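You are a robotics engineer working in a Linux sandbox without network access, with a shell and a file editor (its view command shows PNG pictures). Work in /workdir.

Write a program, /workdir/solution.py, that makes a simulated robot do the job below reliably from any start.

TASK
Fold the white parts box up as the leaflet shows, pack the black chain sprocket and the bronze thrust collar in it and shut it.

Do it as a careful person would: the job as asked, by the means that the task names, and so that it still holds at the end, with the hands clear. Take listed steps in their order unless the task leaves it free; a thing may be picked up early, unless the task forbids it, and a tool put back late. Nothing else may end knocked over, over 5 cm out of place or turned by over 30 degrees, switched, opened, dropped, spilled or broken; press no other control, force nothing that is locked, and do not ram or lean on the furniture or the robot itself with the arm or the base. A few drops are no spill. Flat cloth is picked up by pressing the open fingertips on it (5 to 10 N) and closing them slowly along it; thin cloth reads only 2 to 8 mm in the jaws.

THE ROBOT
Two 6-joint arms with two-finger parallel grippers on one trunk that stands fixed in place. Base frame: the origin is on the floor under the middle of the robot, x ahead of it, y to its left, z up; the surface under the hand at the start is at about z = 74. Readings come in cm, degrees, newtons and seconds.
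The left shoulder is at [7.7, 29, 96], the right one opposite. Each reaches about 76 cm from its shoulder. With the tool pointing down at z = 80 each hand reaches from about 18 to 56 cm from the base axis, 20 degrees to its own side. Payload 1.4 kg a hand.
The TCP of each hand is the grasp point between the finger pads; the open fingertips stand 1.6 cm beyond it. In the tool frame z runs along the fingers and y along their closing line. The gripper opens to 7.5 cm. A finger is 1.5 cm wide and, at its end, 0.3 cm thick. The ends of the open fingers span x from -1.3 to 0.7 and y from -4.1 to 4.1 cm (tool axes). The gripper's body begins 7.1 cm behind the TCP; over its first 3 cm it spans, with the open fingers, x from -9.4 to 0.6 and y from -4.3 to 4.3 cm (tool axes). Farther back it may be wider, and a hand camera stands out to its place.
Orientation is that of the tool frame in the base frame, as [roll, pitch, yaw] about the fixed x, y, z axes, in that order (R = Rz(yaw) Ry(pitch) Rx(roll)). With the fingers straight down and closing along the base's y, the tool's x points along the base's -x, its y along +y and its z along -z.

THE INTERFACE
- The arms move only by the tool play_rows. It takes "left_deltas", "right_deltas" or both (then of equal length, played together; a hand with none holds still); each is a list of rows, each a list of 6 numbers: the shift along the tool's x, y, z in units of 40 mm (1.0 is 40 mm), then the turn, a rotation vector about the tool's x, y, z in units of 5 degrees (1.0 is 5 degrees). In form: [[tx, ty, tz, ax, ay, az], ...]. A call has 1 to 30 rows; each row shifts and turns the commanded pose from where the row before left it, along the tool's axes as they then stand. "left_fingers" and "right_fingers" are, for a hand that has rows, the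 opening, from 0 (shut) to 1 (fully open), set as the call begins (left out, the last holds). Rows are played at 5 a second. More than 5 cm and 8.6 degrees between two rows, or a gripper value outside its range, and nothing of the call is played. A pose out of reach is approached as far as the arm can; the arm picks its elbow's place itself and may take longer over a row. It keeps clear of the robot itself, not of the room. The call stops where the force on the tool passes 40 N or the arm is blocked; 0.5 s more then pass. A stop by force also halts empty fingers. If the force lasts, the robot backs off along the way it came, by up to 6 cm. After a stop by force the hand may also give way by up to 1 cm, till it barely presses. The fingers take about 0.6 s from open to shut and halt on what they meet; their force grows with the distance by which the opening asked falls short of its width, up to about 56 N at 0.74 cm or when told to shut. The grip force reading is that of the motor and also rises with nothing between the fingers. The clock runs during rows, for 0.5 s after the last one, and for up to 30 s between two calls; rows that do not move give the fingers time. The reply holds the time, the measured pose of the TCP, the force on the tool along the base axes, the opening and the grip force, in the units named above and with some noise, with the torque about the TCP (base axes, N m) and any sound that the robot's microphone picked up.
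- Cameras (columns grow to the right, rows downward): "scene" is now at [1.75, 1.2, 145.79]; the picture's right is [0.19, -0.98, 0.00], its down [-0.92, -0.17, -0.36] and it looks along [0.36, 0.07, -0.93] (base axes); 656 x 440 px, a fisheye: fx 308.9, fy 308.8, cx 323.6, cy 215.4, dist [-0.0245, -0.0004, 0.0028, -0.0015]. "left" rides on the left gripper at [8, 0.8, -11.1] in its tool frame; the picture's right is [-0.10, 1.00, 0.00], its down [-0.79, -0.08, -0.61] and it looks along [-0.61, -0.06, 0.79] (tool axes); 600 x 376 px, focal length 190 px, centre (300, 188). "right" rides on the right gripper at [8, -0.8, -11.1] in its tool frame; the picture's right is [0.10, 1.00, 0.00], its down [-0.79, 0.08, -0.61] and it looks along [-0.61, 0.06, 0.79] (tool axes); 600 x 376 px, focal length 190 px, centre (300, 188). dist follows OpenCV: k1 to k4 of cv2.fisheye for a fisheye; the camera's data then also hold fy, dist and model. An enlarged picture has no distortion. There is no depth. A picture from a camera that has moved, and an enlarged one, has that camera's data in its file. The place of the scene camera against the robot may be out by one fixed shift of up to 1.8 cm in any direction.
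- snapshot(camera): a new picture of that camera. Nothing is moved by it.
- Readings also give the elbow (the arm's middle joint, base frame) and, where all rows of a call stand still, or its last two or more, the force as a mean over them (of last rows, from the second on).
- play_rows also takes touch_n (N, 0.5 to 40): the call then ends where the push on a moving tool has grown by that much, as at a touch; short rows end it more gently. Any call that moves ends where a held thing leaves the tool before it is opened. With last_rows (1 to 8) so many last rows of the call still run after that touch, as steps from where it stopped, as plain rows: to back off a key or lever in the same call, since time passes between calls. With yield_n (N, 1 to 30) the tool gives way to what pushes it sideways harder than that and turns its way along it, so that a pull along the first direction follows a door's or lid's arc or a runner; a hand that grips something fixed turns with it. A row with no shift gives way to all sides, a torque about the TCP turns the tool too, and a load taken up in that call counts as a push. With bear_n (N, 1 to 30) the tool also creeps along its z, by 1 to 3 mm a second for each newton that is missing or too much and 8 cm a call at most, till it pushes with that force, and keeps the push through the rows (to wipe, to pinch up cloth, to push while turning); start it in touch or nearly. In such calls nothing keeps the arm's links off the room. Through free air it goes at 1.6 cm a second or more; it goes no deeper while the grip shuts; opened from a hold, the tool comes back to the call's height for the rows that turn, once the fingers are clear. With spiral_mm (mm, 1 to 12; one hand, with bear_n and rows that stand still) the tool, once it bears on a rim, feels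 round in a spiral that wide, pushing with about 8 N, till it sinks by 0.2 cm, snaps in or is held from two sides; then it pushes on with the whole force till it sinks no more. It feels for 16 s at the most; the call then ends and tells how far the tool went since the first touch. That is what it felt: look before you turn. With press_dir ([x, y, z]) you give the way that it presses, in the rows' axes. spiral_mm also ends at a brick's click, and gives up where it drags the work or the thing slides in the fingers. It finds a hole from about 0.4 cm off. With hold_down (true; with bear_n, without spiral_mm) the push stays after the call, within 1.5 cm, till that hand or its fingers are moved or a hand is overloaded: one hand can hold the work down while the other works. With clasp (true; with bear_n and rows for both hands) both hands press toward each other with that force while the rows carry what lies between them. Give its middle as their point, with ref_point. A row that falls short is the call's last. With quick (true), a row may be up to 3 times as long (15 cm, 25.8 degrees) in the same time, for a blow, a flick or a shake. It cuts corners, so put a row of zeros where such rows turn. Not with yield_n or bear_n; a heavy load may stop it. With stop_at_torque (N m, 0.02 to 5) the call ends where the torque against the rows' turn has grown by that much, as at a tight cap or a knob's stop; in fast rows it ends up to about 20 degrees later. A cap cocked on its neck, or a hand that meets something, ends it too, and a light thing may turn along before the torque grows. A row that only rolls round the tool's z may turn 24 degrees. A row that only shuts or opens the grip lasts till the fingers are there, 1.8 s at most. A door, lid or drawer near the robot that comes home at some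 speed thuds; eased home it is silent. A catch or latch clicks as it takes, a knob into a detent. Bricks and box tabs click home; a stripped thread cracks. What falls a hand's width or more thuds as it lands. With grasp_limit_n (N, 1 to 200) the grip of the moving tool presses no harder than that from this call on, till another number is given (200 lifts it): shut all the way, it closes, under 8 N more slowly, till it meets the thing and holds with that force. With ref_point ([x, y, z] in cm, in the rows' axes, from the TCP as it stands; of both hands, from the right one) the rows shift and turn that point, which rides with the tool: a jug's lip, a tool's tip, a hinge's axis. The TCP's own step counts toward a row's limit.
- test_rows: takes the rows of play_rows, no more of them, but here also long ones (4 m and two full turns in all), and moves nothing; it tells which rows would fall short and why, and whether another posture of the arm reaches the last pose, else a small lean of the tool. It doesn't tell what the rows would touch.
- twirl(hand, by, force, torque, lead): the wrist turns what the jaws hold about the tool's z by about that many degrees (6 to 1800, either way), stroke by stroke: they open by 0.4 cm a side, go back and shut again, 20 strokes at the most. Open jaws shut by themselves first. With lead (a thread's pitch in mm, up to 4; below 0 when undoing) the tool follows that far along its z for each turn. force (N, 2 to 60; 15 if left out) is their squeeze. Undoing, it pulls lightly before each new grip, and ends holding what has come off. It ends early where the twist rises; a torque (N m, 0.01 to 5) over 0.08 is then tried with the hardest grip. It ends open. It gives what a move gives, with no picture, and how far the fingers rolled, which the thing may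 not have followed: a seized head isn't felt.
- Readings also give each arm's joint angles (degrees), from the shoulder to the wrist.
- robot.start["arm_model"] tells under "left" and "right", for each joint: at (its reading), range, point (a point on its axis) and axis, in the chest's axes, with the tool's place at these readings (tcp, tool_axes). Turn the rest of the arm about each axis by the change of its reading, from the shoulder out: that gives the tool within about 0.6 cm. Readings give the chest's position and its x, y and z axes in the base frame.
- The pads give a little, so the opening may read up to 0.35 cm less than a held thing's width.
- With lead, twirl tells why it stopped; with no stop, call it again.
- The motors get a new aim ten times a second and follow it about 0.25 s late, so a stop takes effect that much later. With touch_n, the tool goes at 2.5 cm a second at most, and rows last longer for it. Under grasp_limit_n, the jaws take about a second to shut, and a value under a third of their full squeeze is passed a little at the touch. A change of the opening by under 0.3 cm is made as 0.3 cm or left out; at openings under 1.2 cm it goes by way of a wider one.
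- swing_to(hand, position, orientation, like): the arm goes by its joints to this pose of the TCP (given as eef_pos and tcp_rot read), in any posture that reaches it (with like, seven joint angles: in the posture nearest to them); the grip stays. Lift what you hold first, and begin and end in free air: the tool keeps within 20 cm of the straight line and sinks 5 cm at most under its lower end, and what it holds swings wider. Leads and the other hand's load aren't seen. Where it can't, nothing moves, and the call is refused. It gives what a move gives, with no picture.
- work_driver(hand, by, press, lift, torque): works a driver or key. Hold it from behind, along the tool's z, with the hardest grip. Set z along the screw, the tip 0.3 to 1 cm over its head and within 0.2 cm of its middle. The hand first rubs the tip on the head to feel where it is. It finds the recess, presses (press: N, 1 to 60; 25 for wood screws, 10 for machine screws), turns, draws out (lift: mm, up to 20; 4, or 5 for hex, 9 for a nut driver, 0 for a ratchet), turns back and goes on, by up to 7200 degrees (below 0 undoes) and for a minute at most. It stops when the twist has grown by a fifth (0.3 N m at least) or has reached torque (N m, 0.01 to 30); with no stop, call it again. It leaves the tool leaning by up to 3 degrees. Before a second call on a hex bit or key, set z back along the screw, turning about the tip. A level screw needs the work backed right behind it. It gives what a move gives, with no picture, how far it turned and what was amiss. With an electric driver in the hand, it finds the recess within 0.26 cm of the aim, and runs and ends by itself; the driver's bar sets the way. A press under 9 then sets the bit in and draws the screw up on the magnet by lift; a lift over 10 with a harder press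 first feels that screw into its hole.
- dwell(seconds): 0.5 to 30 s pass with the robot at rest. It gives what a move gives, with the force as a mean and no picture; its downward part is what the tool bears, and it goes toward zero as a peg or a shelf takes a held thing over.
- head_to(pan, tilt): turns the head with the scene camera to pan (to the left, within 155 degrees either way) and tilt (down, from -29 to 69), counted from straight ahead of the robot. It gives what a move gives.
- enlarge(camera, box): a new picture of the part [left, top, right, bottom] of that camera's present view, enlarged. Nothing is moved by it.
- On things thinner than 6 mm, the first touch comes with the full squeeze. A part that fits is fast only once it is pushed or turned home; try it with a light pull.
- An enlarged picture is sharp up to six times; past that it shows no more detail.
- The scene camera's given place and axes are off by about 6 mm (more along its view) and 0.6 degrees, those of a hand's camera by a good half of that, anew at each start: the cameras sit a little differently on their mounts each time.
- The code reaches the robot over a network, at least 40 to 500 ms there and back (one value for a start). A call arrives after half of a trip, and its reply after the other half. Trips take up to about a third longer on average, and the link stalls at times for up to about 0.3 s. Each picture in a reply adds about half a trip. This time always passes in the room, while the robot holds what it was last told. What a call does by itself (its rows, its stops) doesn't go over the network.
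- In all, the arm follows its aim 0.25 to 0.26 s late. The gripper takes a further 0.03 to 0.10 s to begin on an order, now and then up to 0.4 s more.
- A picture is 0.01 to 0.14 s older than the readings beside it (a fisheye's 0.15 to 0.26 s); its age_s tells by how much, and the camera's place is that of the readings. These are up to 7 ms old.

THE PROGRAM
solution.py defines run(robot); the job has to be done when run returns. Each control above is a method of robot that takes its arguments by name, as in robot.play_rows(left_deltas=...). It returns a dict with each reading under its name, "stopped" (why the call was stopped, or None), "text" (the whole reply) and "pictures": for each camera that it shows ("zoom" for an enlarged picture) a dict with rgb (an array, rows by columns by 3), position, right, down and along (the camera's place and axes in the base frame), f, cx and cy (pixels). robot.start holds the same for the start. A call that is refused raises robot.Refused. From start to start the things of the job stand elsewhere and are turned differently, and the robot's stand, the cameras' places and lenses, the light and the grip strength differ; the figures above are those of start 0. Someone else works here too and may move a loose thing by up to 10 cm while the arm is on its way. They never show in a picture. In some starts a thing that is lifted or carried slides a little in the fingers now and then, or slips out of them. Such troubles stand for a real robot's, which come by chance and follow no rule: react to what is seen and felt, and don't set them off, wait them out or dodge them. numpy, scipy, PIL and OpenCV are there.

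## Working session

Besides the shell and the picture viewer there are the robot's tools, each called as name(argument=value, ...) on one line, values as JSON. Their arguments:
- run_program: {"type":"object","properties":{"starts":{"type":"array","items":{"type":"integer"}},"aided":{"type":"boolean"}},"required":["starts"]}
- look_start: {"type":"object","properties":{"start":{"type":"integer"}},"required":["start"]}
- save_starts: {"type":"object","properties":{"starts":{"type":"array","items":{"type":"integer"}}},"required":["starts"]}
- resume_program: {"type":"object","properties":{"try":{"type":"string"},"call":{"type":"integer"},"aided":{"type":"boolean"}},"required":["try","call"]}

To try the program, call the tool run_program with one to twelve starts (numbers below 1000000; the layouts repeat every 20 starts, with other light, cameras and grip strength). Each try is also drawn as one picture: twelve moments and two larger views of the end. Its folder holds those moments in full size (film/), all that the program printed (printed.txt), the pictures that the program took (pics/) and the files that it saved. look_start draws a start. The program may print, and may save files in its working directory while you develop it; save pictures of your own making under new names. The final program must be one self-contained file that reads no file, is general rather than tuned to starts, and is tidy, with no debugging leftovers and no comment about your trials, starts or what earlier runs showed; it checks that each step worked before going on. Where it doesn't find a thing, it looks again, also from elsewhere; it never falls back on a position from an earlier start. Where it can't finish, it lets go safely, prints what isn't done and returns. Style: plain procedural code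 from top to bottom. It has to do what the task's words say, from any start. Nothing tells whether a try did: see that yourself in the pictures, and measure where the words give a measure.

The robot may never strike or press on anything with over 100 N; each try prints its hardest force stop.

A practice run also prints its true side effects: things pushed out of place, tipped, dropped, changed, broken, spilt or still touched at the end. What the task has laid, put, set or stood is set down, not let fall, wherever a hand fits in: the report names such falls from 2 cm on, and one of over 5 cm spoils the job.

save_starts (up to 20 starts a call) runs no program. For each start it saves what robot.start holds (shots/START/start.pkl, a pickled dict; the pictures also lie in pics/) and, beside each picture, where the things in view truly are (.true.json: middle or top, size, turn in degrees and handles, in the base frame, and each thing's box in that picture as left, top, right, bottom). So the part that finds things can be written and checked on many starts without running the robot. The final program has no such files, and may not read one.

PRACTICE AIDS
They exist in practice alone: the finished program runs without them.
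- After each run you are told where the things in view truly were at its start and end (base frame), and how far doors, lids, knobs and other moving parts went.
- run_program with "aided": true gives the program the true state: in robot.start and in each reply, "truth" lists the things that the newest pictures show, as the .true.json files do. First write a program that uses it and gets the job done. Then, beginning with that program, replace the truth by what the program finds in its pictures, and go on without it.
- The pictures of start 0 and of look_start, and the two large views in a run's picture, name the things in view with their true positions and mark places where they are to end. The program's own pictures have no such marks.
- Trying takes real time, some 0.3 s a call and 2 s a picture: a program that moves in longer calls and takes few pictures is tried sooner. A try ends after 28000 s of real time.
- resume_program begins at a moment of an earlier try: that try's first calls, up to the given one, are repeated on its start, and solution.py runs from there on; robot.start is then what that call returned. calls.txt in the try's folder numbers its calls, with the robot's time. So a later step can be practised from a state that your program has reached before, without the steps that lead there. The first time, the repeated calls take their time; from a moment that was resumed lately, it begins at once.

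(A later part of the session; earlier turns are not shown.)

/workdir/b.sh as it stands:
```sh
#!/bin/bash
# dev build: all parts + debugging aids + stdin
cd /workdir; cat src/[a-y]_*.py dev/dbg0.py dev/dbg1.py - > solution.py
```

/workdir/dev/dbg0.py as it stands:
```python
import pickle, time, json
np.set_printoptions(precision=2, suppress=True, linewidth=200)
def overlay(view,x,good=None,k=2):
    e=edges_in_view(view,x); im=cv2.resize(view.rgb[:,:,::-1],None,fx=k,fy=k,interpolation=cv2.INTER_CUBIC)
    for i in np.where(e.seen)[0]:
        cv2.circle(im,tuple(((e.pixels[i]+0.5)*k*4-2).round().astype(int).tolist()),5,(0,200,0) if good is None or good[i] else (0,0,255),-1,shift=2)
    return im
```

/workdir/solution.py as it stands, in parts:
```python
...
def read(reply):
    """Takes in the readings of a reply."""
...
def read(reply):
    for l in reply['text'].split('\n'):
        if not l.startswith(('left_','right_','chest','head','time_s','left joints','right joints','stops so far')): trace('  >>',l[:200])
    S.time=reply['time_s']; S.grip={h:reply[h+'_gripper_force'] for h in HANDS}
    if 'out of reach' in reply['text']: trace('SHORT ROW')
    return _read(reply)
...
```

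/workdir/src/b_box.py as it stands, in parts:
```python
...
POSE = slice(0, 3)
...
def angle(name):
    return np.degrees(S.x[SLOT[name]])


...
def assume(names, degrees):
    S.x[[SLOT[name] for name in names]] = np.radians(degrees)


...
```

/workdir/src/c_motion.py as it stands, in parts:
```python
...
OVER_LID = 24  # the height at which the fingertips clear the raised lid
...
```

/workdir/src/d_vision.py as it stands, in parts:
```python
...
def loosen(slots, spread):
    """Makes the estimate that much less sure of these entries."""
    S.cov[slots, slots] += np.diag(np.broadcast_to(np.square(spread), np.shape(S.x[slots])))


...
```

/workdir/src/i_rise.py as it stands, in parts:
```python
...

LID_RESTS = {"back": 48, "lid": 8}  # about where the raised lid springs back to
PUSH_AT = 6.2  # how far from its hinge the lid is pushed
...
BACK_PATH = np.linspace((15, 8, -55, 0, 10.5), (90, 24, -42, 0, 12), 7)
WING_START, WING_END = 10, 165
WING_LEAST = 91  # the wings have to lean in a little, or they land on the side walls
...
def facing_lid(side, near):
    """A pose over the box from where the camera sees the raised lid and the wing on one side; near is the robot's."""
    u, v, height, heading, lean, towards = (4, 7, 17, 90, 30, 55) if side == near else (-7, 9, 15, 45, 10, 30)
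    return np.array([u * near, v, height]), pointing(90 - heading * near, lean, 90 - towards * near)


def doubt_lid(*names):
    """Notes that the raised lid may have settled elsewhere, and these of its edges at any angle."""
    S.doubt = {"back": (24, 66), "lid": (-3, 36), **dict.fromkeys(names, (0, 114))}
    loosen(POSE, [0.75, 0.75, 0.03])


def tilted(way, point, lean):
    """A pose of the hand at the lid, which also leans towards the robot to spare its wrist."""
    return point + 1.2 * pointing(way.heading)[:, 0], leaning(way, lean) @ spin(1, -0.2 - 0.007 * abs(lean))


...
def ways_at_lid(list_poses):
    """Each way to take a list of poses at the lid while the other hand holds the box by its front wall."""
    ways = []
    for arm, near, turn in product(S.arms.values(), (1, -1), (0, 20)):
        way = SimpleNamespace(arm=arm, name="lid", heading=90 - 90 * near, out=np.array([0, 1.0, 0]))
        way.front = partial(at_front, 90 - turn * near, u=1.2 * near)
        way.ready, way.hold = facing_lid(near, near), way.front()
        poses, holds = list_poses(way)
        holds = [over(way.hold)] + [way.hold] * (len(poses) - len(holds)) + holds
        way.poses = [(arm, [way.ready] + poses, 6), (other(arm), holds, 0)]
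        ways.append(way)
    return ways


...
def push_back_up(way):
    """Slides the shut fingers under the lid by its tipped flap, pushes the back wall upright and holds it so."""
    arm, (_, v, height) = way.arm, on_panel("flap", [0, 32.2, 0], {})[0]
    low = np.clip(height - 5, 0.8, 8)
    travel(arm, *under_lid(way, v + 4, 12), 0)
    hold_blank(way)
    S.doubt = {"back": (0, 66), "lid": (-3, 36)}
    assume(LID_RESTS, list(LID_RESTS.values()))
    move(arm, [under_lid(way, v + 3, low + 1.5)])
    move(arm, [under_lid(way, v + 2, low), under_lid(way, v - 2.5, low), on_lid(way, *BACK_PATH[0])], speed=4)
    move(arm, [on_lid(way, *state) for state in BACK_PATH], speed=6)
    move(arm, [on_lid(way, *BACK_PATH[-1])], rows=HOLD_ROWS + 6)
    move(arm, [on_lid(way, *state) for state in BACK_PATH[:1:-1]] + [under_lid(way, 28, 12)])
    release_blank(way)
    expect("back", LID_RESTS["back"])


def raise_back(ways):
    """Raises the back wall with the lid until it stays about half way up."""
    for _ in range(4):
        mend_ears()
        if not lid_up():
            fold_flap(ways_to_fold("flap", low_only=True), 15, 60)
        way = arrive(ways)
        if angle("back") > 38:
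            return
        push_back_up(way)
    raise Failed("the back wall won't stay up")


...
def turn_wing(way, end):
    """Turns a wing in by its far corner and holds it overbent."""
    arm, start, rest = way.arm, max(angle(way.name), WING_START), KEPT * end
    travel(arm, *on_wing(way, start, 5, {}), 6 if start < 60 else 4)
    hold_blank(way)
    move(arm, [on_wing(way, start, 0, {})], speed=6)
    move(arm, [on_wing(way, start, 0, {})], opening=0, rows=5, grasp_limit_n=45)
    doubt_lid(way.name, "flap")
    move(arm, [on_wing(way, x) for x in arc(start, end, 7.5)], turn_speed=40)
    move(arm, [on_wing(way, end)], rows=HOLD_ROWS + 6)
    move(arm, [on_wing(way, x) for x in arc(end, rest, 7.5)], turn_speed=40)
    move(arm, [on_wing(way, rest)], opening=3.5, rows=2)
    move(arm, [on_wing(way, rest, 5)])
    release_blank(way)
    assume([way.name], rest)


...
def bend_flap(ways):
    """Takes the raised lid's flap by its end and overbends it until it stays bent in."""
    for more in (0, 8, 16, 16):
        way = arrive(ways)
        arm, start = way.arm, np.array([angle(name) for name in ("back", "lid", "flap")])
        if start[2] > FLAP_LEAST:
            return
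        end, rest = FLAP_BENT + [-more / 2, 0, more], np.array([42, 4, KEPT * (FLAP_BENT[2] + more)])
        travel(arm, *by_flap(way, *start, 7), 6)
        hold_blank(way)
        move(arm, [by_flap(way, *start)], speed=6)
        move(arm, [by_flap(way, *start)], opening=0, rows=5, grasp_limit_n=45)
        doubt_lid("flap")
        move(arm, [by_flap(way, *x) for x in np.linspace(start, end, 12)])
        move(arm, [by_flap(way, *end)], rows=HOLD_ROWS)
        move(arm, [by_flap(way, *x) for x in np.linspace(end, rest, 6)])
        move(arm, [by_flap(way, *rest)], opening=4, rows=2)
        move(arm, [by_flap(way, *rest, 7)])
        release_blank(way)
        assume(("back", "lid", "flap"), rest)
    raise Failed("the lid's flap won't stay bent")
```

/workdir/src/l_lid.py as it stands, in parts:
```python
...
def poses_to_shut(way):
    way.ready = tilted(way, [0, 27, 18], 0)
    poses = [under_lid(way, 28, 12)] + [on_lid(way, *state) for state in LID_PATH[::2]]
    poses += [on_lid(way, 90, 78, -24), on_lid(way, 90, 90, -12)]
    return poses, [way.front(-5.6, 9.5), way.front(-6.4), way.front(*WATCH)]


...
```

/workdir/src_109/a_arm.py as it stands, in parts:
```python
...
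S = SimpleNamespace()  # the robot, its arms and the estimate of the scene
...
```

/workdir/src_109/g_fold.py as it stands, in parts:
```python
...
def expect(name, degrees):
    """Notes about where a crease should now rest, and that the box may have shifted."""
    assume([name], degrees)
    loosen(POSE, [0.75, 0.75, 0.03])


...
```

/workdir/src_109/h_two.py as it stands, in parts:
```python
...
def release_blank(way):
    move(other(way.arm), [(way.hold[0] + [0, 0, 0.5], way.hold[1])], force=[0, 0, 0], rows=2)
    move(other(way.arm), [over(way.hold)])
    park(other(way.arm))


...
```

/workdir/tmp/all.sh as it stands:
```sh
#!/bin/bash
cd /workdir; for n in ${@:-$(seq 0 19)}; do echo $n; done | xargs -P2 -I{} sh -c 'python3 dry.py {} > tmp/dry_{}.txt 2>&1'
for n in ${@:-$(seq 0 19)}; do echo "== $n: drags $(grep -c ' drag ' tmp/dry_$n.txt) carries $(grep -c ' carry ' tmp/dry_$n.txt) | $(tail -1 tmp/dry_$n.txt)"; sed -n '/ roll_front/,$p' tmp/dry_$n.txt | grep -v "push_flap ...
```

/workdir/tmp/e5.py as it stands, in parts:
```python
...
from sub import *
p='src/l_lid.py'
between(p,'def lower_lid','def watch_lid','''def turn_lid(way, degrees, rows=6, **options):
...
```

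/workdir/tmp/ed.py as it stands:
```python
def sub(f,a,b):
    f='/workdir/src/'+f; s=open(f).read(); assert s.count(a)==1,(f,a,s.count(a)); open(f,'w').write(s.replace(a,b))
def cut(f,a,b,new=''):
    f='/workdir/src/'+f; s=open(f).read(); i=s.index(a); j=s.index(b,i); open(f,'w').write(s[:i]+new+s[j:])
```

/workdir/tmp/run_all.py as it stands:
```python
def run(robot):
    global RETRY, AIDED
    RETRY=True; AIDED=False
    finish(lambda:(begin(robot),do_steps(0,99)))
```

View /workdir/tmp/a.png

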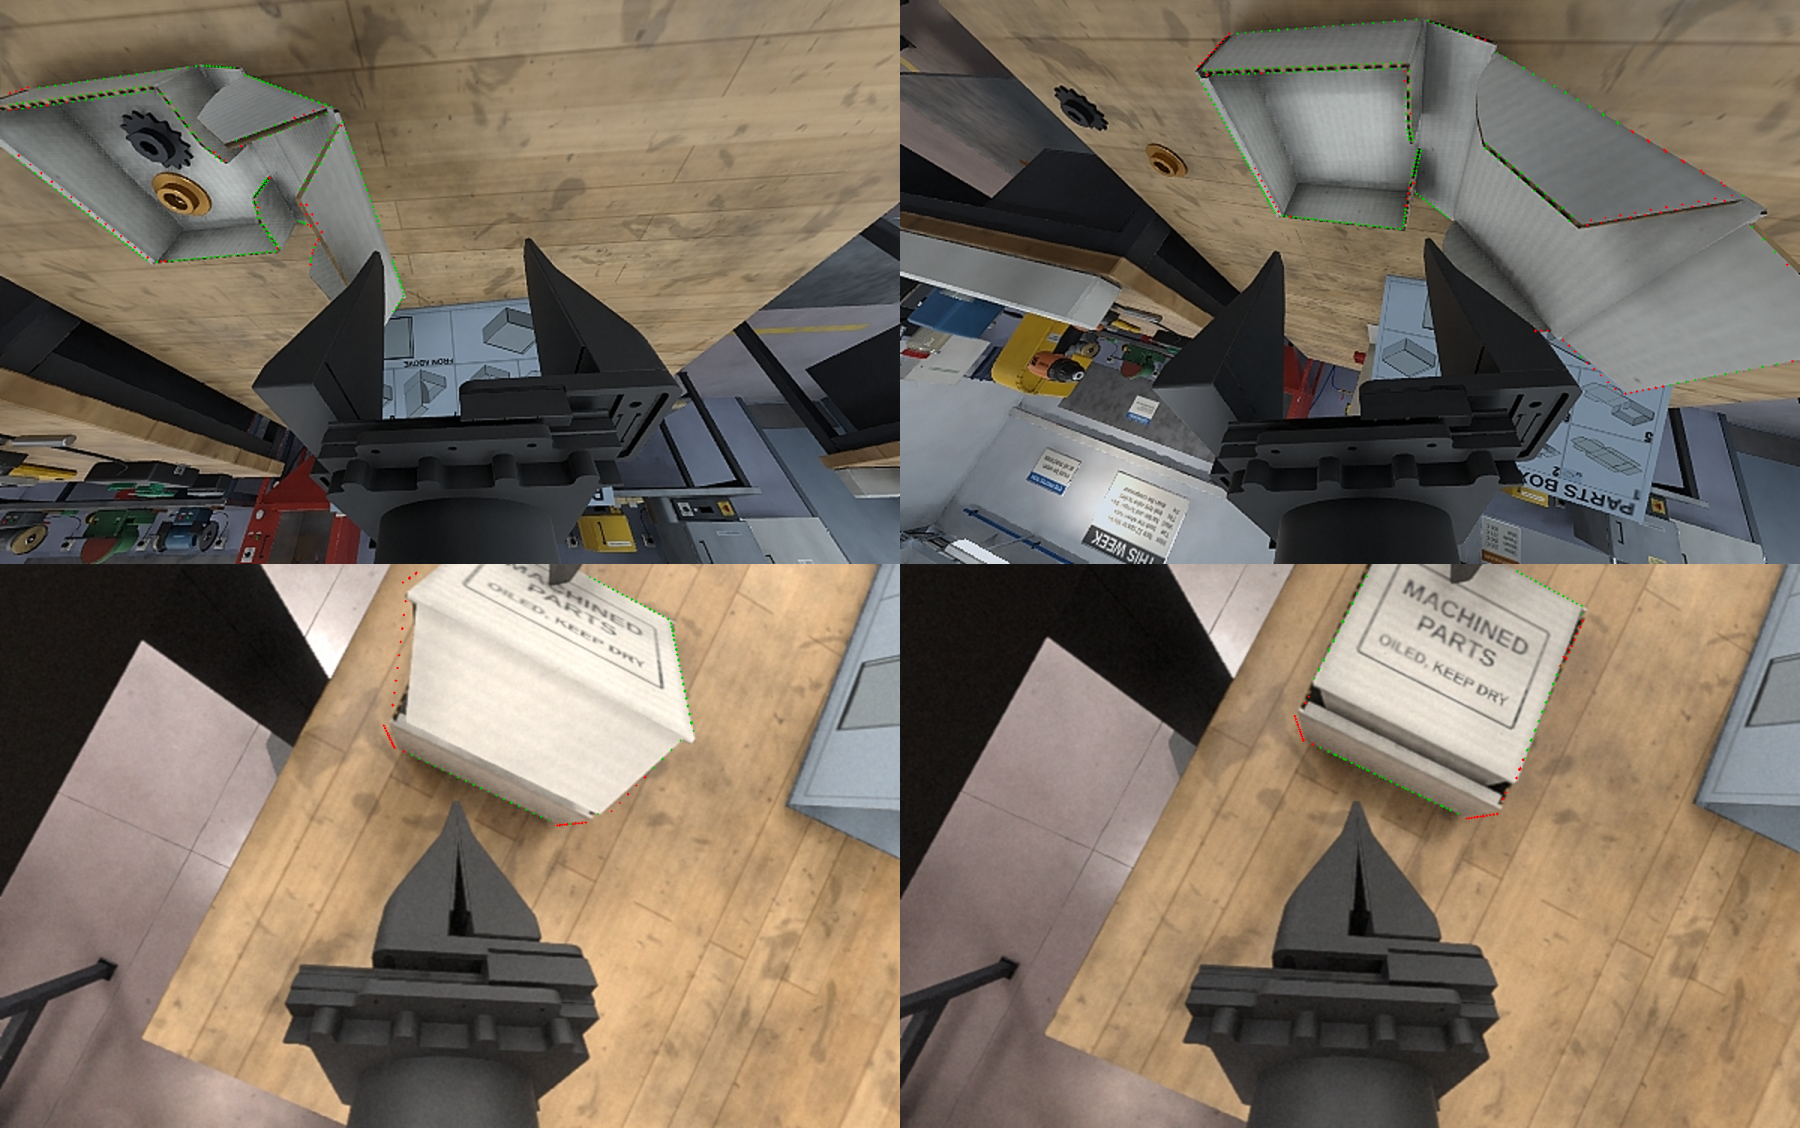

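```bash
cd /workdir && python3 - <<'E'
import sys; sys.path.insert(0,'tmp')
from ed import *
cut('i_rise.py','def doubt_lid(','def tilted(','''def doubt_lid(edge=None, most=0):
    """Notes that the raised lid may have settled elsewhere, and one of its edges at any angle up to this."""
    S.doubt = {"back": (0, 66), "lid": (-3, 36), **({edge: (-6, most)} if edge else {})}
    loosen(POSE, [0.75, 0.75, 0.03])


''')
sub('i_rise.py','''    S.doubt = {"back": (0, 66), "lid": (-3, 36)}
    assume(LID_RESTS''','''    doubt_lid()
    assume(LID_RESTS''')
sub('i_rise.py','''    release_blank(way)
    expect("back", LID_RESTS["back"])
''','''    release_blank(way)
''')
sub('i_rise.py','doubt_lid(way.name, "flap")','doubt_lid(way.name, 114)')
sub('i_rise.py','doubt_lid("flap")','doubt_lid("flap", 75)')
sub('i_rise.py','    assume([way.name], rest)\n','    assume([way.name, "flap"], [rest, 0])  # the gripper has pushed the flap straight\n')
sub('i_rise.py','way.ready, way.hold = facing_lid(near, near), way.front()','way.ready, way.hold = tilted(way, [0, 25, OVER_LID], 0), way.front()')
sub('l_lid.py','    way.ready = tilted(way, [0, 27, 18], 0)\n','')
sub('i_rise.py','{"back": 48, "lid": 8}','{"back": 42, "lid": 13}')
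sub('i_rise.py','WING_START, WING_END = 10, 165','WING_START, WING_END = 22, 165')
sub('i_rise.py','if angle("back") > 38:','if angle("back") > 33:')
E
cat dry.py; (time tmp/all.sh) 2>&1 | cut -c1-600
```

```text
# offline dry run: usage dry.py START [steps-expression]; ideal robot, no vision
import sys,json,pickle,glob,time,traceback
src=''.join(open(f).read() for f in sorted(glob.glob('src/[a-y]_*.py'))); exec(compile(src,'SRC','exec'))
np.set_printoptions(precision=1,suppress=True,linewidth=200)
n=int(sys.argv[1]); st=pickle.load(open(f'shots/{n}/start.pkl','rb')); T={}
for c in ['scene','left','right']:
    for t in json.load(open(f'shots/{n}/pics/000_{c}.true.json'))['things']: T[t['name']]=t
LAY=[(39,14.9,6),(43.1,10.2,0),(40.1,18.2,12),(38.8,12.5,9),(31.2,20.8,-15),(38.7,28.8,0),(39.1,4.6,0),(43.4,20.4,14),(30,4,19),(32.4,17.6,30),(40.4,20.8,7),(28.4,18.3,-17),(40.9,16.2,-27),(39.6,19.6,-4),(32.9,12.2,-37),(31.9,14.1,25),(41.6,17.3,23),(30.7,15.1,-17),(28.8,29.9,-160),(33.8,5.4,-4)]
S.arms={h:make_arm(st,h) for h in HANDS}; read(dict(st,stopped=None)); x,y,a=LAY[n]; start_estimate(x,y,np.radians(a)); S.safe_height=8; S.next_steps=[]
try: R=json.load(open('tmp/room.json'))[str(n)]
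except Exception: R=dict(edge=min(25,x-8),foot=[{0:65,8:48,6:51}.get(n,57),25],yaw=-90,parts=[T[k]['centre'][:2] for k in ('black chain sprocket','bronze thrust collar') if k in T])
S.table_edge=R['edge']; S.table_end=R['end']; S.leaflet=SimpleNamespace(foot=np.array([*R['foot'],TABLE]),axes=spin(2,np.radians(R['yaw']+90))@spin(1,np.radians(15))@spin(2,-np.pi/2),half_width=22)
S.parts=[np.array(p) for p in R['parts']]
CLOCK=[0,0]; LAST=[None]
def panel_gap(c,r):
    turns,shifts=panel_frames(S.x)[:2]; out={}
    for k,nm in enumerate(NAMES):
        if abs(turns[k][2,2])>.99 and shifts[k][2]<TABLE+.5 and turns[k][2,2]>0: continue
        p=(c-shifts[k])@turns[k]; o=np.array(PANELS[nm][3]); s=np.roll(o,-1,0)-o; w=s[:,::-1]*[1,-1]/norm(s)[:,None]
        b=np.maximum((p[...,:2]@w.T-(o*w).sum(1)).max(-1),0); out[nm]=(np.hypot(b,p[...,2])-r-.15).min()
    return out
def play(arm,aims,opening=None,force=None,at=TIP,**o):
    if opening is not None: arm.opening=max(opening,.2)
    S.heard='click'
    if opening==0 and o.get('grasp_limit_n')==12: arm.opening=6.7
    Q=np.array(aims); Qt=Q+sag(arm,Q); c,r=balls(arm,Qt,arm.opening); c2,r2=balls(other(arm),other(arm).aim,other(arm).opening)
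    w=[(norm(c[:,:,None]-c2)-r[:,None]-r2).min(),(room_gap(c)-r).min(),slack(arm,Q).min(),(c[:,2:,2]-r[2:]).min()-TABLE]
    f=sys._getframe(1)
    while f.f_code.co_name in('move','glide','<listcomp>','pin','touch_down','travel','rise','park'): f=f.f_back
    mine=f.f_locals.get('way',f.f_locals.get('work')); nm=getattr(mine,'name',None)
    skip=[k for k in NAMES if nm in lineage(k) or k in lineage(nm)[:3]*(nm in('inner','lid','flap','back'))] if nm and mine.arm is arm else []
    hit={k:round(float(g),1) for k,g in panel_gap(c,r).items() if g<0 and k not in skip and f.f_code.co_name not in('drag','carry')}
    hit={k:g for k,g in hit.items() if not (f.f_code.co_name in('roll_over','snap_tabs') and k[0]=='ear' and k[2]<0)}
    if w[0]<4.5 or w[1]<.7 or w[2]<1 or w[3]<0 or hit: print('  TIGHT',f.f_code.co_name,f.f_lineno-f.f_code.co_firstlineno,arm.hand[0],'arms/room/joint/table',np.round(w,1),hit)
    arm.aim=arm.sent=arm.q=Q[-1]; CLOCK[0]+=0.2*len(Q)+0.8*(1+(len(Q)-1)//30); CLOCK[1]+=1; return True
def look(arm): CLOCK[0]+=.6; S.doubt={}
S.doubt={}; S.way=None
def picture(c): return None
def find_discs(v,xs,ys): return [np.array([xs.mean(),ys.mean()])]
def see(*a,**k): return True
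def parts_inside(v): return [np.array([-2.9,0,0])]*(2-len(S.parts))*int(lid_slope()<80)
def fit_fingertips(v): pass
def convey(arm,poses,**o): arm.opening=2.8; move(arm,poses,**o)
def wrap(name):
    f=globals()[name]
    def g(*a,**k):
        t=time.time(); r=f(*a,**k)
        if name in('drag','carry'): print(' ',name,a[0].arm.hand[0],'to',S.x[:2],np.degrees(S.x[2]).round())
        elif name=='station': LAST[0]=r; CLOCK[0]+=time.time()-t
        else: print(f'{CLOCK[0]:.0f}s {CLOCK[1]}',name,getattr(a[0][0],'name','') if a else '',LAST[0] and LAST[0].arm.hand[0],f'cpu {time.time()-t:.1f}')
        return r
    globals()[name]=g
for k in "drag carry station fold_flap fold_ear roll_front raise_back fold_wing bend_flap pack shut_lid".split():
    if k in globals(): wrap(k)
_pick_up=pick_up
def pick_up(work,tilt):
    _pick_up(work,tilt); S.x[SLOT[work.name]]=np.radians(20)
def watch_lid(way,**r):
    return lid_slope()+(20 if getattr(S,'tucked',0) and lid_slope()<158 else 0)
_push_flap=push_flap
def push_flap(*a): _push_flap(*a); S.tucked=1
_prise=prise
def prise(work,most):
    a=angle(work.name); _prise(work,most)
    S.x[SLOT[work.name]]=np.radians(18 if work.name in('inner','flap') else 24 if a<5 else 62 if most<120 else 70)
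def why(ways,box):
    box=np.array([[box[0],box[1],np.radians(box[2])]]); turn,shift=spin(2,box[0,2]),np.r_[box[0,:2],TABLE]
    for way in sorted(ways,key=lambda w:-margins(w,box)[0])[:4]:
        out=[]; B=[]
        for arm,poses,op in way.poses:
            p,R=map(np.array,zip(*poses)); q=aims_for(arm,p@turn.T+shift,turn@R); sl=slack(arm,q); k=sl.argmin(); room=np.degrees(np.minimum(q[k]-arm.limits[:,0],arm.limits[:,1]-q[k]))
            c,r=balls(arm,q,op); B.append(c); out.append(f'{arm.hand[0]} slack {sl.min():.0f}@{k} J{room.argmin()+1 if room.min()<=sl.min()+.01 else "str"} room {(room_gap(c)-r).min():.1f}')
        if len(B)==2: g=(norm(B[0][:,:,None]-B[1][:,None])-r[:,None]-r).min((1,2)); out.append(f'gap {g}')
        print('   ',*out)
def survey(ways):
    boxes=np.stack(np.meshgrid(np.arange(26,47,1.5),np.arange(-12,36,3.),np.radians(np.arange(-48,49,8))),-1).reshape(-1,3); P,S.parts=S.parts,[]; boxes=boxes[blank_margins(boxes)>.7]; S.parts=P
    m=np.max([margins(w,boxes) for w in ways],0); o=m.argmax(); print('  n>1',(m>1).sum(),'of',len(m),'best',boxes[o,:2],np.degrees(boxes[o,2]).round(),m[o].round(1)); return boxes,m
def zoom(*a): pass
checkpoint=zoom
for arm in S.arms.values(): arm.aim=arm.sent=arm.q=parked(arm,0); arm.adrift=False; arm.force=np.zeros(3); arm.lag=np.zeros(6)
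for arm in S.arms.values(): calibrate(arm)
put_aside(); print('parts',[np.round(p).tolist() for p in R['parts']],[p.round().tolist() for p in S.parts],round(CLOCK[0]))
exec(sys.argv[2] if len(sys.argv)>2 else open('tmp/steps.py').read())
== 0: drags 0 carries 3 | 917s 406 shut_lid lid l cpu 0.1
roll_front r;fold_flap flap l;raise_back lid l; carry r to [39.5 6. ] 30.0;fold_wing ('wing', 1) l; TIGHT turn_wing 5 l [23.6 0.7 18. 13.2] {};fold_wing ('wing', -1) l;bend_flap lid l; carry r to [44. -3.] 14.0;pack r;shut_lid lid l;

== 1: drags 1 carries 3 | 937s 412 shut_lid lid l cpu 0.1
roll_front r;fold_flap flap l;raise_back lid l; carry r to [42.5 6. ] 32.0;fold_wing ('wing', 1) l;fold_wing ('wing', -1) l;bend_flap lid l; carry r to [45.5 -3. ] 16.0;pack r;shut_lid lid l;

== 2: drags 0 carries 3 | 924s 407 shut_lid lid l cpu 0.1
roll_front r;fold_flap flap l;raise_back lid l; carry r to [41. 3.] 28.0;fold_wing ('wing', 1) l;fold_wing ('wing', -1) l; carry r to [44. -3.] 12.0;bend_flap lid l;pack r;shut_lid lid l;

== 3: drags 1 carries 3 | 936s 412 shut_lid lid l cpu 1.1
roll_front r;fold_flap flap l;raise_back lid l; carry r to [39.5 3. ] 25.0;fold_wing ('wing', 1) l;fold_wing ('wing', -1) l;bend_flap lid l;pack r; carry r to [45.5 3. ] 17.0;shut_lid lid l;

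== 4: drags 1 carries 5 | 961s 424 shut_lid lid l cpu 1.2
roll_front r;fold_flap flap l; carry l to [39.5 6. ] 1.0;raise_back lid l; carry l to [32. -6.] 9.0;fold_wing ('wing', 1) l; carry r to [35. -3.] 1.0;fold_wing ('wing', -1) l;bend_flap lid l;pack r; carry r to [36.5 -3. ] -7.0;shut_lid lid l;

== 5: drags 0 carries 4 | 934s 409 shut_lid lid l cpu 0.1
roll_front r;fold_flap flap l; carry l to [38. 6.] 0.0;raise_back lid l; carry r to [41. 6.] 32.0;fold_wing ('wing', 1) l;fold_wing ('wing', -1) l;bend_flap lid l; carry r to [39.5 3. ] 0.0;pack r;shut_lid lid l;

== 6: drags 1 carries 4 | 945s 418 shut_lid lid l cpu 0.1
roll_front r;fold_flap flap l;raise_back lid l; carry r to [41. 6.] 32.0;fold_wing ('wing', 1) l;fold_wing ('wing', -1) l;bend_flap lid l; carry r to [41. 0.] 8.0;pack r;shut_lid lid l;

== 7: drags 1 carries 3 | 930s 412 shut_lid lid l cpu 0.1
roll_front r;fold_flap flap l;raise_back lid l; carry r to [39.5 6. ] 30.0;fold_wing ('wing', 1) l; TIGHT turn_wing 5 l [23.6 0.7 18. 13.2] {};fold_wing ('wing', -1) l;bend_flap lid l; carry r to [44. -3.] 14.0;pack r;shut_lid lid l;

== 8: drags 1 carries 3 | 932s 413 shut_lid lid l cpu 0.1
roll_front r;fold_flap flap l;raise_back lid l; carry r to [41. 9.] 35.0;fold_wing ('wing', 1) l; TIGHT turn_wing 5 l [23.6 0.7 17.9 13.2] {};fold_wing ('wing', -1) l;bend_flap lid l; carry l to [39.5 3. ] 3.0;pack r;shut_lid lid l;

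== 9: drags 1 carries 4 | 933s 416 shut_lid lid l cpu 0.1
roll_front r;fold_flap flap l; carry l to [38. 6.] -2.0;raise_back lid l; carry l to [35. -6.] 14.0;fold_wing ('wing', 1) l; TIGHT turn_wing 5 l [23.5 0.4 23.7 13.2] {};fold_wing ('wing', -1) l; carry l to [39.5 -3. ] -2.0;bend_flap lid l;pack r;shut_lid lid l;

== 10: drags 0 carries 4 | 915s 406 shut_lid lid l cpu 0.1
roll_front r;fold_flap flap l; carry l to [38. 6.] -1.0;raise_back lid l; carry l to [39.5 6. ] 31.0;fold_wing ('wing', 1) l; TIGHT turn_wing 5 l [23.6 0.7 18.7 13.2] {};fold_wing ('wing', -1) l;bend_flap lid l; carry r to [45.5 -3. ] 15.0;pack r;shut_lid lid l;

== 11: drags 1 carries 3 | 931s 409 shut_lid lid l cpu 0.1
roll_front r;fold_flap flap l;raise_back lid l; carry r to [41. 6.] 31.0;fold_wing ('wing', 1) l;fold_wing ('wing', -1) l;bend_flap lid l; carry r to [45.5 -3. ] 15.0;pack r;shut_lid lid l;

== 12: drags 0 carries 4 | 943s 415 shut_lid lid l cpu 0.1
roll_front r;fold_flap flap l;raise_back lid l; carry r to [41. 3.] 29.0;fold_wing ('wing', 1) l;fold_wing ('wing', -1) l; carry r to [44. -3.] 13.0;bend_flap lid l;pack r;shut_lid lid l;

== 13: drags 0 carries 3 | 933s 407 shut_lid lid l cpu 0.1
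roll_front r;fold_flap flap l;raise_back lid l; carry r to [41. 3.] 28.0;fold_wing ('wing', 1) l;fold_wing ('wing', -1) l; carry r to [44. -3.] 12.0;bend_flap lid l;pack r;shut_lid lid l;

== 14: drags 1 carries 3 | 938s 409 shut_lid lid l cpu 1.2
roll_front r;fold_flap flap l;raise_back lid l; carry r to [41. 3.] 27.0;fold_wing ('wing', 1) l;fold_wing ('wing', -1) l;bend_flap lid l;pack r; carry r to [42.5 3. ] 11.0;shut_lid lid l;

== 15: drags 1 carries 4 | 942s 416 shut_lid lid l cpu 1.1
roll_front r;fold_flap flap l; carry l to [39.5 6. ] 1.0;raise_back lid l; carry r to [39.5 3. ] 25.0;fold_wing ('wing', 1) l;fold_wing ('wing', -1) l;bend_flap lid l;pack r; carry r to [45.5 3. ] 17.0;shut_lid lid l;

== 16: drags 1 carries 4 | 939s 415 shut_lid lid l cpu 0.1
roll_front r;fold_flap flap l; carry l to [38. 6.] -1.0;raise_back lid l; carry r to [41. 6.] 31.0;fold_wing ('wing', 1) l;fold_wing ('wing', -1) l;bend_flap lid l; carry r to [45.5 -3. ] 15.0;pack r;shut_lid lid l;

== 17: drags 1 carries 3 | 937s 412 shut_lid lid l cpu 0.1
roll_front r;fold_flap flap l;raise_back lid l; carry r to [41. 6.] 31.0;fold_wing ('wing', 1) l;fold_wing ('wing', -1) l;bend_flap lid l; carry r to [45.5 -3. ] 15.0;pack r;shut_lid lid l;

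== 18: drags 1 carries 8 | 1031s 452 shut_lid lid r cpu 1.0
roll_front l; carry l to [36.5 15. ] -160.0;fold_flap flap r; carry l to [32. 21.] -168.0;raise_back lid r; carry l to [39.5 12. ] -200.0;fold_wing ('wing', -1) r;fold_wing ('wing', 1) r; carry l to [38. 9.] -184.0;bend_flap lid r; carry l to [36.5 0. ] -224.0;pack r; carry l to [44. 0.] -192.0;shut_lid lid r;

== 19: drags 1 carries 3 | 932s 413 shut_lid lid l cpu 1.2
roll_front r;fold_flap flap l;raise_back lid l; carry r to [38. 0.] 20.0;fold_wing ('wing', 1) l; TIGHT turn_wing 5 l [23.5 0.7 19.1 13.2] {};fold_wing ('wing', -1) l;bend_flap lid l;pack r; carry r to [44. 0.] 12.0;shut_lid lid l;


real	0m41.511s
user	1m18.406s
sys	0m3.065s
```

```bash
cd /workdir && rm -rf src_112 && cp -r src src_112 && cat tmp/run_all.py | ./b.sh && python3 -c "import ast;ast.parse(open('solution.py').read())"
```

```text
(no output)
```

run_program(starts=[158,164,169,159,168,152,165,154,161,162,150,157], aided=true)

```text
start 158: the program ran to its end; ended at 1290 s after 611 calls; force stops 0; side effects: none; picture: runs/112_start158/film.png
truly, at the start (base frame, cm): white parts box middle [28.8, 29.9, 74.1], turned -160.0 degrees; black chain sprocket middle [38.2, -8.7, 74.8], turned 78.0 degrees; white parts box inside top [28.9, 29.7, 74.3], turned -160.0 degrees; bronze thrust collar middle [50.9, -7.2, 74.8], turned -3.0 degrees; white parts box left side middle [38.7, 33.4, 74.1], turned to -0.0 degrees (shut 90.0, open 0.0); white parts box front wall middle [25.3, 39.7, 74.1], turned to -0.0 degrees (shut 90.0, open 0.0); white parts box back wall middle [32.3, 20.1, 74.1], turned to -0.0 degrees (shut 90.0, open 0.0); white parts box left front ear middle [35.2, 43.0, 74.1],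 turned to -0.0 degrees (shut 90.0, open 0.0); white parts box left back ear middle [42.1, 23.7, 74.1], turned to 0.0 degrees (shut 90.0, open 0.0); white parts box wall top middle [24.3, 42.6, 74.1], turned to -0.0 degrees (shut 90.0, open 0.0); white parts box right side middle [19.0, 26.4, 74.1], turned to -0.0 degrees (shut 90.0, open 0.0); white parts box inner wall middle [23.3, 45.5, 74.1], turned to -0.0 degrees (shut 90.0, open 0.0); white parts box right back ear middle [22.5, 16.7, 74.1], turned to 0.0 degrees (shut 90.0, open 0.0); white parts box lid middle [35.7, 10.7, 74.1], turned to 0.0 degrees (shut 90.0, open 0.0); white parts box left lid wing middle [44.5, 13.6, 74.1], turned to 0.0 degrees (shut 90.0, open 0.0); white parts box right lid wing middle [27.0, 7.3, 74.1], turned to 0.0 degrees (shut 90.0, open 0.0)
truly, at the end (base frame, cm): white parts box back wall middle [41.7, -8.0, 76.9], turned to 87.9 degrees (shut 90.0, open 0.0); white parts box wall top middle [44.6, 6.8, 79.7], turned to 84.1 degrees (shut 90.0, open 0.0); white parts box front wall middle [44.7, 7.2, 76.9], turned to 89.5 degrees (shut 90.0, open 0.0); white parts box inner wall middle [44.6, 6.5, 77.0], turned to 95.2 degrees (shut 90.0, open 0.0); white parts box lid flap middle [44.5, 6.0, 76.7], turned to 85.0 degrees (shut 90.0, open 0.0); white parts box right side middle [35.7, 1.1, 76.9], turned to 90.5 degrees (shut 90.0, open 0.0); white parts box right lid wing middle [36.1, 0.5, 77.2], turned to 92.2 degrees (shut 90.0, open 0.0); white parts box lid middle [43.1, -1.1, 79.3], turned to 94.8 degrees (shut 90.0, open 0.0)
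truly, parts that move: white parts box left side turns from 90 (shut) to 0 (open) degrees: -0 at the start, -0 to 130.4 on the way, 90.5 at the end; white parts box front wall turns from 90 (shut) to 0 (open) degrees: -0 at the start, -0.2 to 90.5 on the way, 89.5 at the end; white parts box back wall turns from 90 (shut) to 0 (open) degrees: -0 at the start, -0.9 to 90.5 on the way, 87.9 at the end; white parts box left front ear turns from 90 (shut) to 0 (open) degrees: -0 at the start, -0 to 144 on the way, 89.6 at the end; white parts box left back ear turns from 90 (shut) to 0 (open) degrees: 0 at the start, 0 to 151.4 on the way, 89.5 at the end; white parts box wall top turns from 90 (shut) to 0 (open) degrees: -0 at the start, -0.3 to 85.6 on the way, 84.1 at the end; white parts box right side turns from 90 (shut) to 0 (open) degrees: -0 at the start, -0 to 127.1 on the way, 90.5 at the end; white parts box inner wall turns from 90 (shut) to 0 (open) degrees: -0 at the start, -0 to 134.6 on the way, 95.2 at the end
1289 #611 end front=90 top=84 inner=95 back=88 lid=95 flap=85 e-+=90 s+=90 w+=92 e++=90 B[43.2, -0.4, 74.1],169,0
real 1484

start 164: the program ran to its end; ended at 1246 s after 624 calls; force stops 2, the hardest at 40 N; side effects: none; picture: runs/112_start164/film.png
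truly, at the start (base frame, cm): white parts box middle [31.2, 20.7, 74.1], turned -15.0 degrees; black chain sprocket middle [46.9, -11.2, 74.8], turned -50.0 degrees; white parts box inside top [31.3, 20.9, 74.3], turned -15.0 degrees; bronze thrust collar middle [56.2, 1.5, 74.8], turned -129.0 degrees; white parts box right side middle [41.3, 18.1, 74.1], turned to -0.0 degrees (shut 90.0, open 0.0); white parts box front wall middle [28.6, 10.7, 74.1], turned to -0.0 degrees (shut 90.0, open 0.0); white parts box back wall middle [33.9, 30.8, 74.1], turned to -0.0 degrees (shut 90.0, open 0.0); white parts box right front ear middle [38.7, 8.2, 74.1], turned to -0.0 degrees (shut 90.0, open 0.0); white parts box right back ear middle [43.9, 28.0, 74.1], turned to 0.0 degrees (shut 90.0, open 0.0); white parts box left side middle [21.2, 23.4, 74.1], turned to -0.0 degrees (shut 90.0, open 0.0); white parts box wall top middle [27.8, 7.7, 74.1], turned to -0.0 degrees (shut 90.0, open 0.0); white parts box inner wall middle [27.0, 4.7, 74.1], turned to -0.0 degrees (shut 90.0, open 0.0); white parts box left front ear middle [18.6, 13.5, 74.1], turned to -0.0 degrees (shut 90.0, open 0.0); white parts box left back ear middle [23.8, 33.3, 74.1], turned to 0.0 degrees (shut 90.0, open 0.0); white parts box lid middle [36.4, 40.4, 74.1], turned to 0.0 degrees (shut 90.0, open 0.0); white parts box right lid wing middle [45.5, 38.3, 74.1], turned to 0.0 degrees (shut 90.0, open 0.0)
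truly, at the end (base frame, cm): white parts box middle [39.3, 5.9, 74.1], turned 0.0 degrees; black chain sprocket middle [36.7, 5.7, 75.1], turned -29.0 degrees; white parts box inside top [39.3, 6.1, 74.3], turned 0.0 degrees; bronze thrust collar middle [42.5, 3.6, 75.1], turned -70.0 degrees; white parts box left back ear middle [34.6, 13.2, 76.9], turned to 89.5 degrees (shut 90.0, open 0.0); white parts box back wall middle [39.3, 13.7, 76.9], turned to 87.9 degrees (shut 90.0, open 0.0); white parts box right back ear middle [43.9, 13.3, 76.9], turned to 89.5 degrees (shut 90.0, open 0.0); white parts box left lid wing middle [32.3, 6.3, 77.2], turned to 94.3 degrees (shut 90.0, open 0.0); white parts box lid middle [39.3, 6.6, 79.3], turned to 94.8 degrees (shut 90.0, open 0.0); white parts box left side middle [31.7, 5.8, 76.9], turned to 90.2 degrees (shut 90.0, open 0.0); box leaflet middle [63.2, 42.4, 87.3], turned -89.0 degrees; white parts box wall top middle [39.4, -1.5, 79.7], turned to 89.8 degrees (shut 90.0, open 0.0); white parts box right lid wing middle [46.3, 6.4, 77.2], turned to 94.4 degrees (shut 90.0, open 0.0); white parts box front wall middle [39.4, -1.8, 76.9], turned to 89.5 degrees (shut 90.0, open 0.0); white parts box right side middle [46.9, 5.9, 76.9], turned to 90.6 degrees (shut 90.0, open 0.0); white parts box inner wall middle [39.4, -1.1, 76.9], turned to 89.4 degrees (shut 90.0, open 0.0)
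truly, parts that move: white parts box right side turns from 90 (shut) to 0 (open) degrees: -0 at the start, -0 to 133.4 on the way, 90.6 at the end; white parts box front wall turns from 90 (shut) to 0 (open) degrees: -0 at the start, -0.1 to 90.5 on the way, 89.5 at the end; white parts box back wall turns from 90 (shut) to 0 (open) degrees: -0 at the start, -1.8 to 90.5 on the way, 87.9 at the end; white parts box right front ear turns from 90 (shut) to 0 (open) degrees: -0 at the start, -0 to 147.8 on the way, 89.6 at the end; white parts box right back ear turns from 90 (shut) to 0 (open) degrees: 0 at the start, 0 to 151 on the way, 89.5 at the end; white parts box left side turns from 90 (shut) to 0 (open) degrees: -0 at the start, -0 to 133.1 on the way, 90.2 at the end; white parts box wall top turns from 90 (shut) to 0 (open) degrees: -0 at the start, -0.3 to 90.4 on the way, 89.8 at the end; white parts box inner wall turns from 90 (shut) to 0 (open) degrees: -0 at the start, -0 to 109.3 on the way, 89.4 at the end
1246 #624 end front=90 top=90 inner=89 back=88 lid=95 s-=90 w-=94 e-+=90 s+=91 w+=94 e++=90 B[39.3, 5.9, 74.1],0,0
real 1490

start 169: the program ran to its end; ended at 1223 s after 611 calls; force stops 0; side effects: none; picture: runs/112_start169/film.png
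truly, at the start (base frame, cm): white parts box middle [32.4, 17.6, 74.1], turned 30.0 degrees; black chain sprocket middle [61.4, -4.3, 74.8], turned 59.0 degrees; white parts box inside top [32.4, 17.7, 74.3], turned 30.0 degrees; bronze thrust collar middle [49.8, -3.9, 74.8], turned 116.0 degrees; white parts box back wall middle [27.2, 26.6, 74.1], turned to -0.0 degrees (shut 90.0, open 0.0); white parts box right side middle [41.4, 22.8, 74.1], turned to -0.0 degrees (shut 90.0, open 0.0); white parts box left front ear middle [28.7, 3.5, 74.1], turned to -0.0 degrees (shut 90.0, open 0.0); white parts box right back ear middle [36.2, 31.7, 74.1], turned to 0.0 degrees (shut 90.0, open 0.0); white parts box inner wall middle [40.8, 3.3, 74.1], turned to -0.0 degrees (shut 90.0, open 0.0); white parts box left side middle [23.5, 12.3, 74.1], turned to -0.0 degrees (shut 90.0, open 0.0); white parts box wall top middle [39.3, 5.9, 74.1], turned to -0.0 degrees (shut 90.0, open 0.0); white parts box left back ear middle [18.3, 21.1, 74.1], turned to 0.0 degrees (shut 90.0, open 0.0); white parts box front wall middle [37.7, 8.6, 74.1], turned to -0.0 degrees (shut 90.0, open 0.0); white parts box right front ear middle [46.6, 14.0, 74.1], turned to -0.0 degrees (shut 90.0, open 0.0); white parts box lid middle [22.1, 35.1, 74.1], turned to -0.0 degrees (shut 90.0, open 0.0); white parts box right lid wing middle [30.0, 40.1, 74.1], turned to 0.0 degrees (shut 90.0, open 0.0)
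truly, at the end (base frame, cm): white parts box middle [37.5, -5.9, 74.1], turned -5.0 degrees; black chain sprocket middle [34.6, -5.7, 75.1], turned 109.0 degrees; white parts box inside top [37.6, -5.8, 74.3], turned -5.0 degrees; bronze thrust collar middle [40.2, -8.8, 75.1], turned 167.0 degrees; white parts box wall top middle [36.8, -13.2, 79.7], turned to 81.3 degrees (shut 90.0, open 0.0); white parts box front wall middle [36.8, -13.6, 76.9], turned to 89.6 degrees (shut 90.0, open 0.0); white parts box inner wall middle [36.9, -12.9, 77.0], turned to 97.9 degrees (shut 90.0, open 0.0); white parts box lid flap middle [36.9, -12.4, 76.8], turned to 85.5 degrees (shut 90.0, open 0.0); white parts box lid middle [37.6, -5.2, 79.4], turned to 94.4 degrees (shut 90.0, open 0.0); white parts box left side middle [29.9, -5.2, 76.9], turned to 89.6 degrees (shut 90.0, open 0.0); white parts box left lid wing middle [30.6, -4.8, 77.3], turned to 94.1 degrees (shut 90.0, open 0.0); white parts box right lid wing middle [44.7, -6.1, 77.3], turned to 92.1 degrees (shut 90.0, open 0.0); white parts box right side middle [45.1, -6.6, 76.9], turned to 90.0 degrees (shut 90.0, open 0.0); white parts box left back ear middle [33.5, 1.8, 76.9], turned to 89.5 degrees (shut 90.0, open 0.0); white parts box back wall middle [38.3, 1.8, 76.9], turned to 87.8 degrees (shut 90.0, open 0.0); white parts box right back ear middle [42.9, 0.9, 76.9], turned to 89.5 degrees (shut 90.0, open 0.0)
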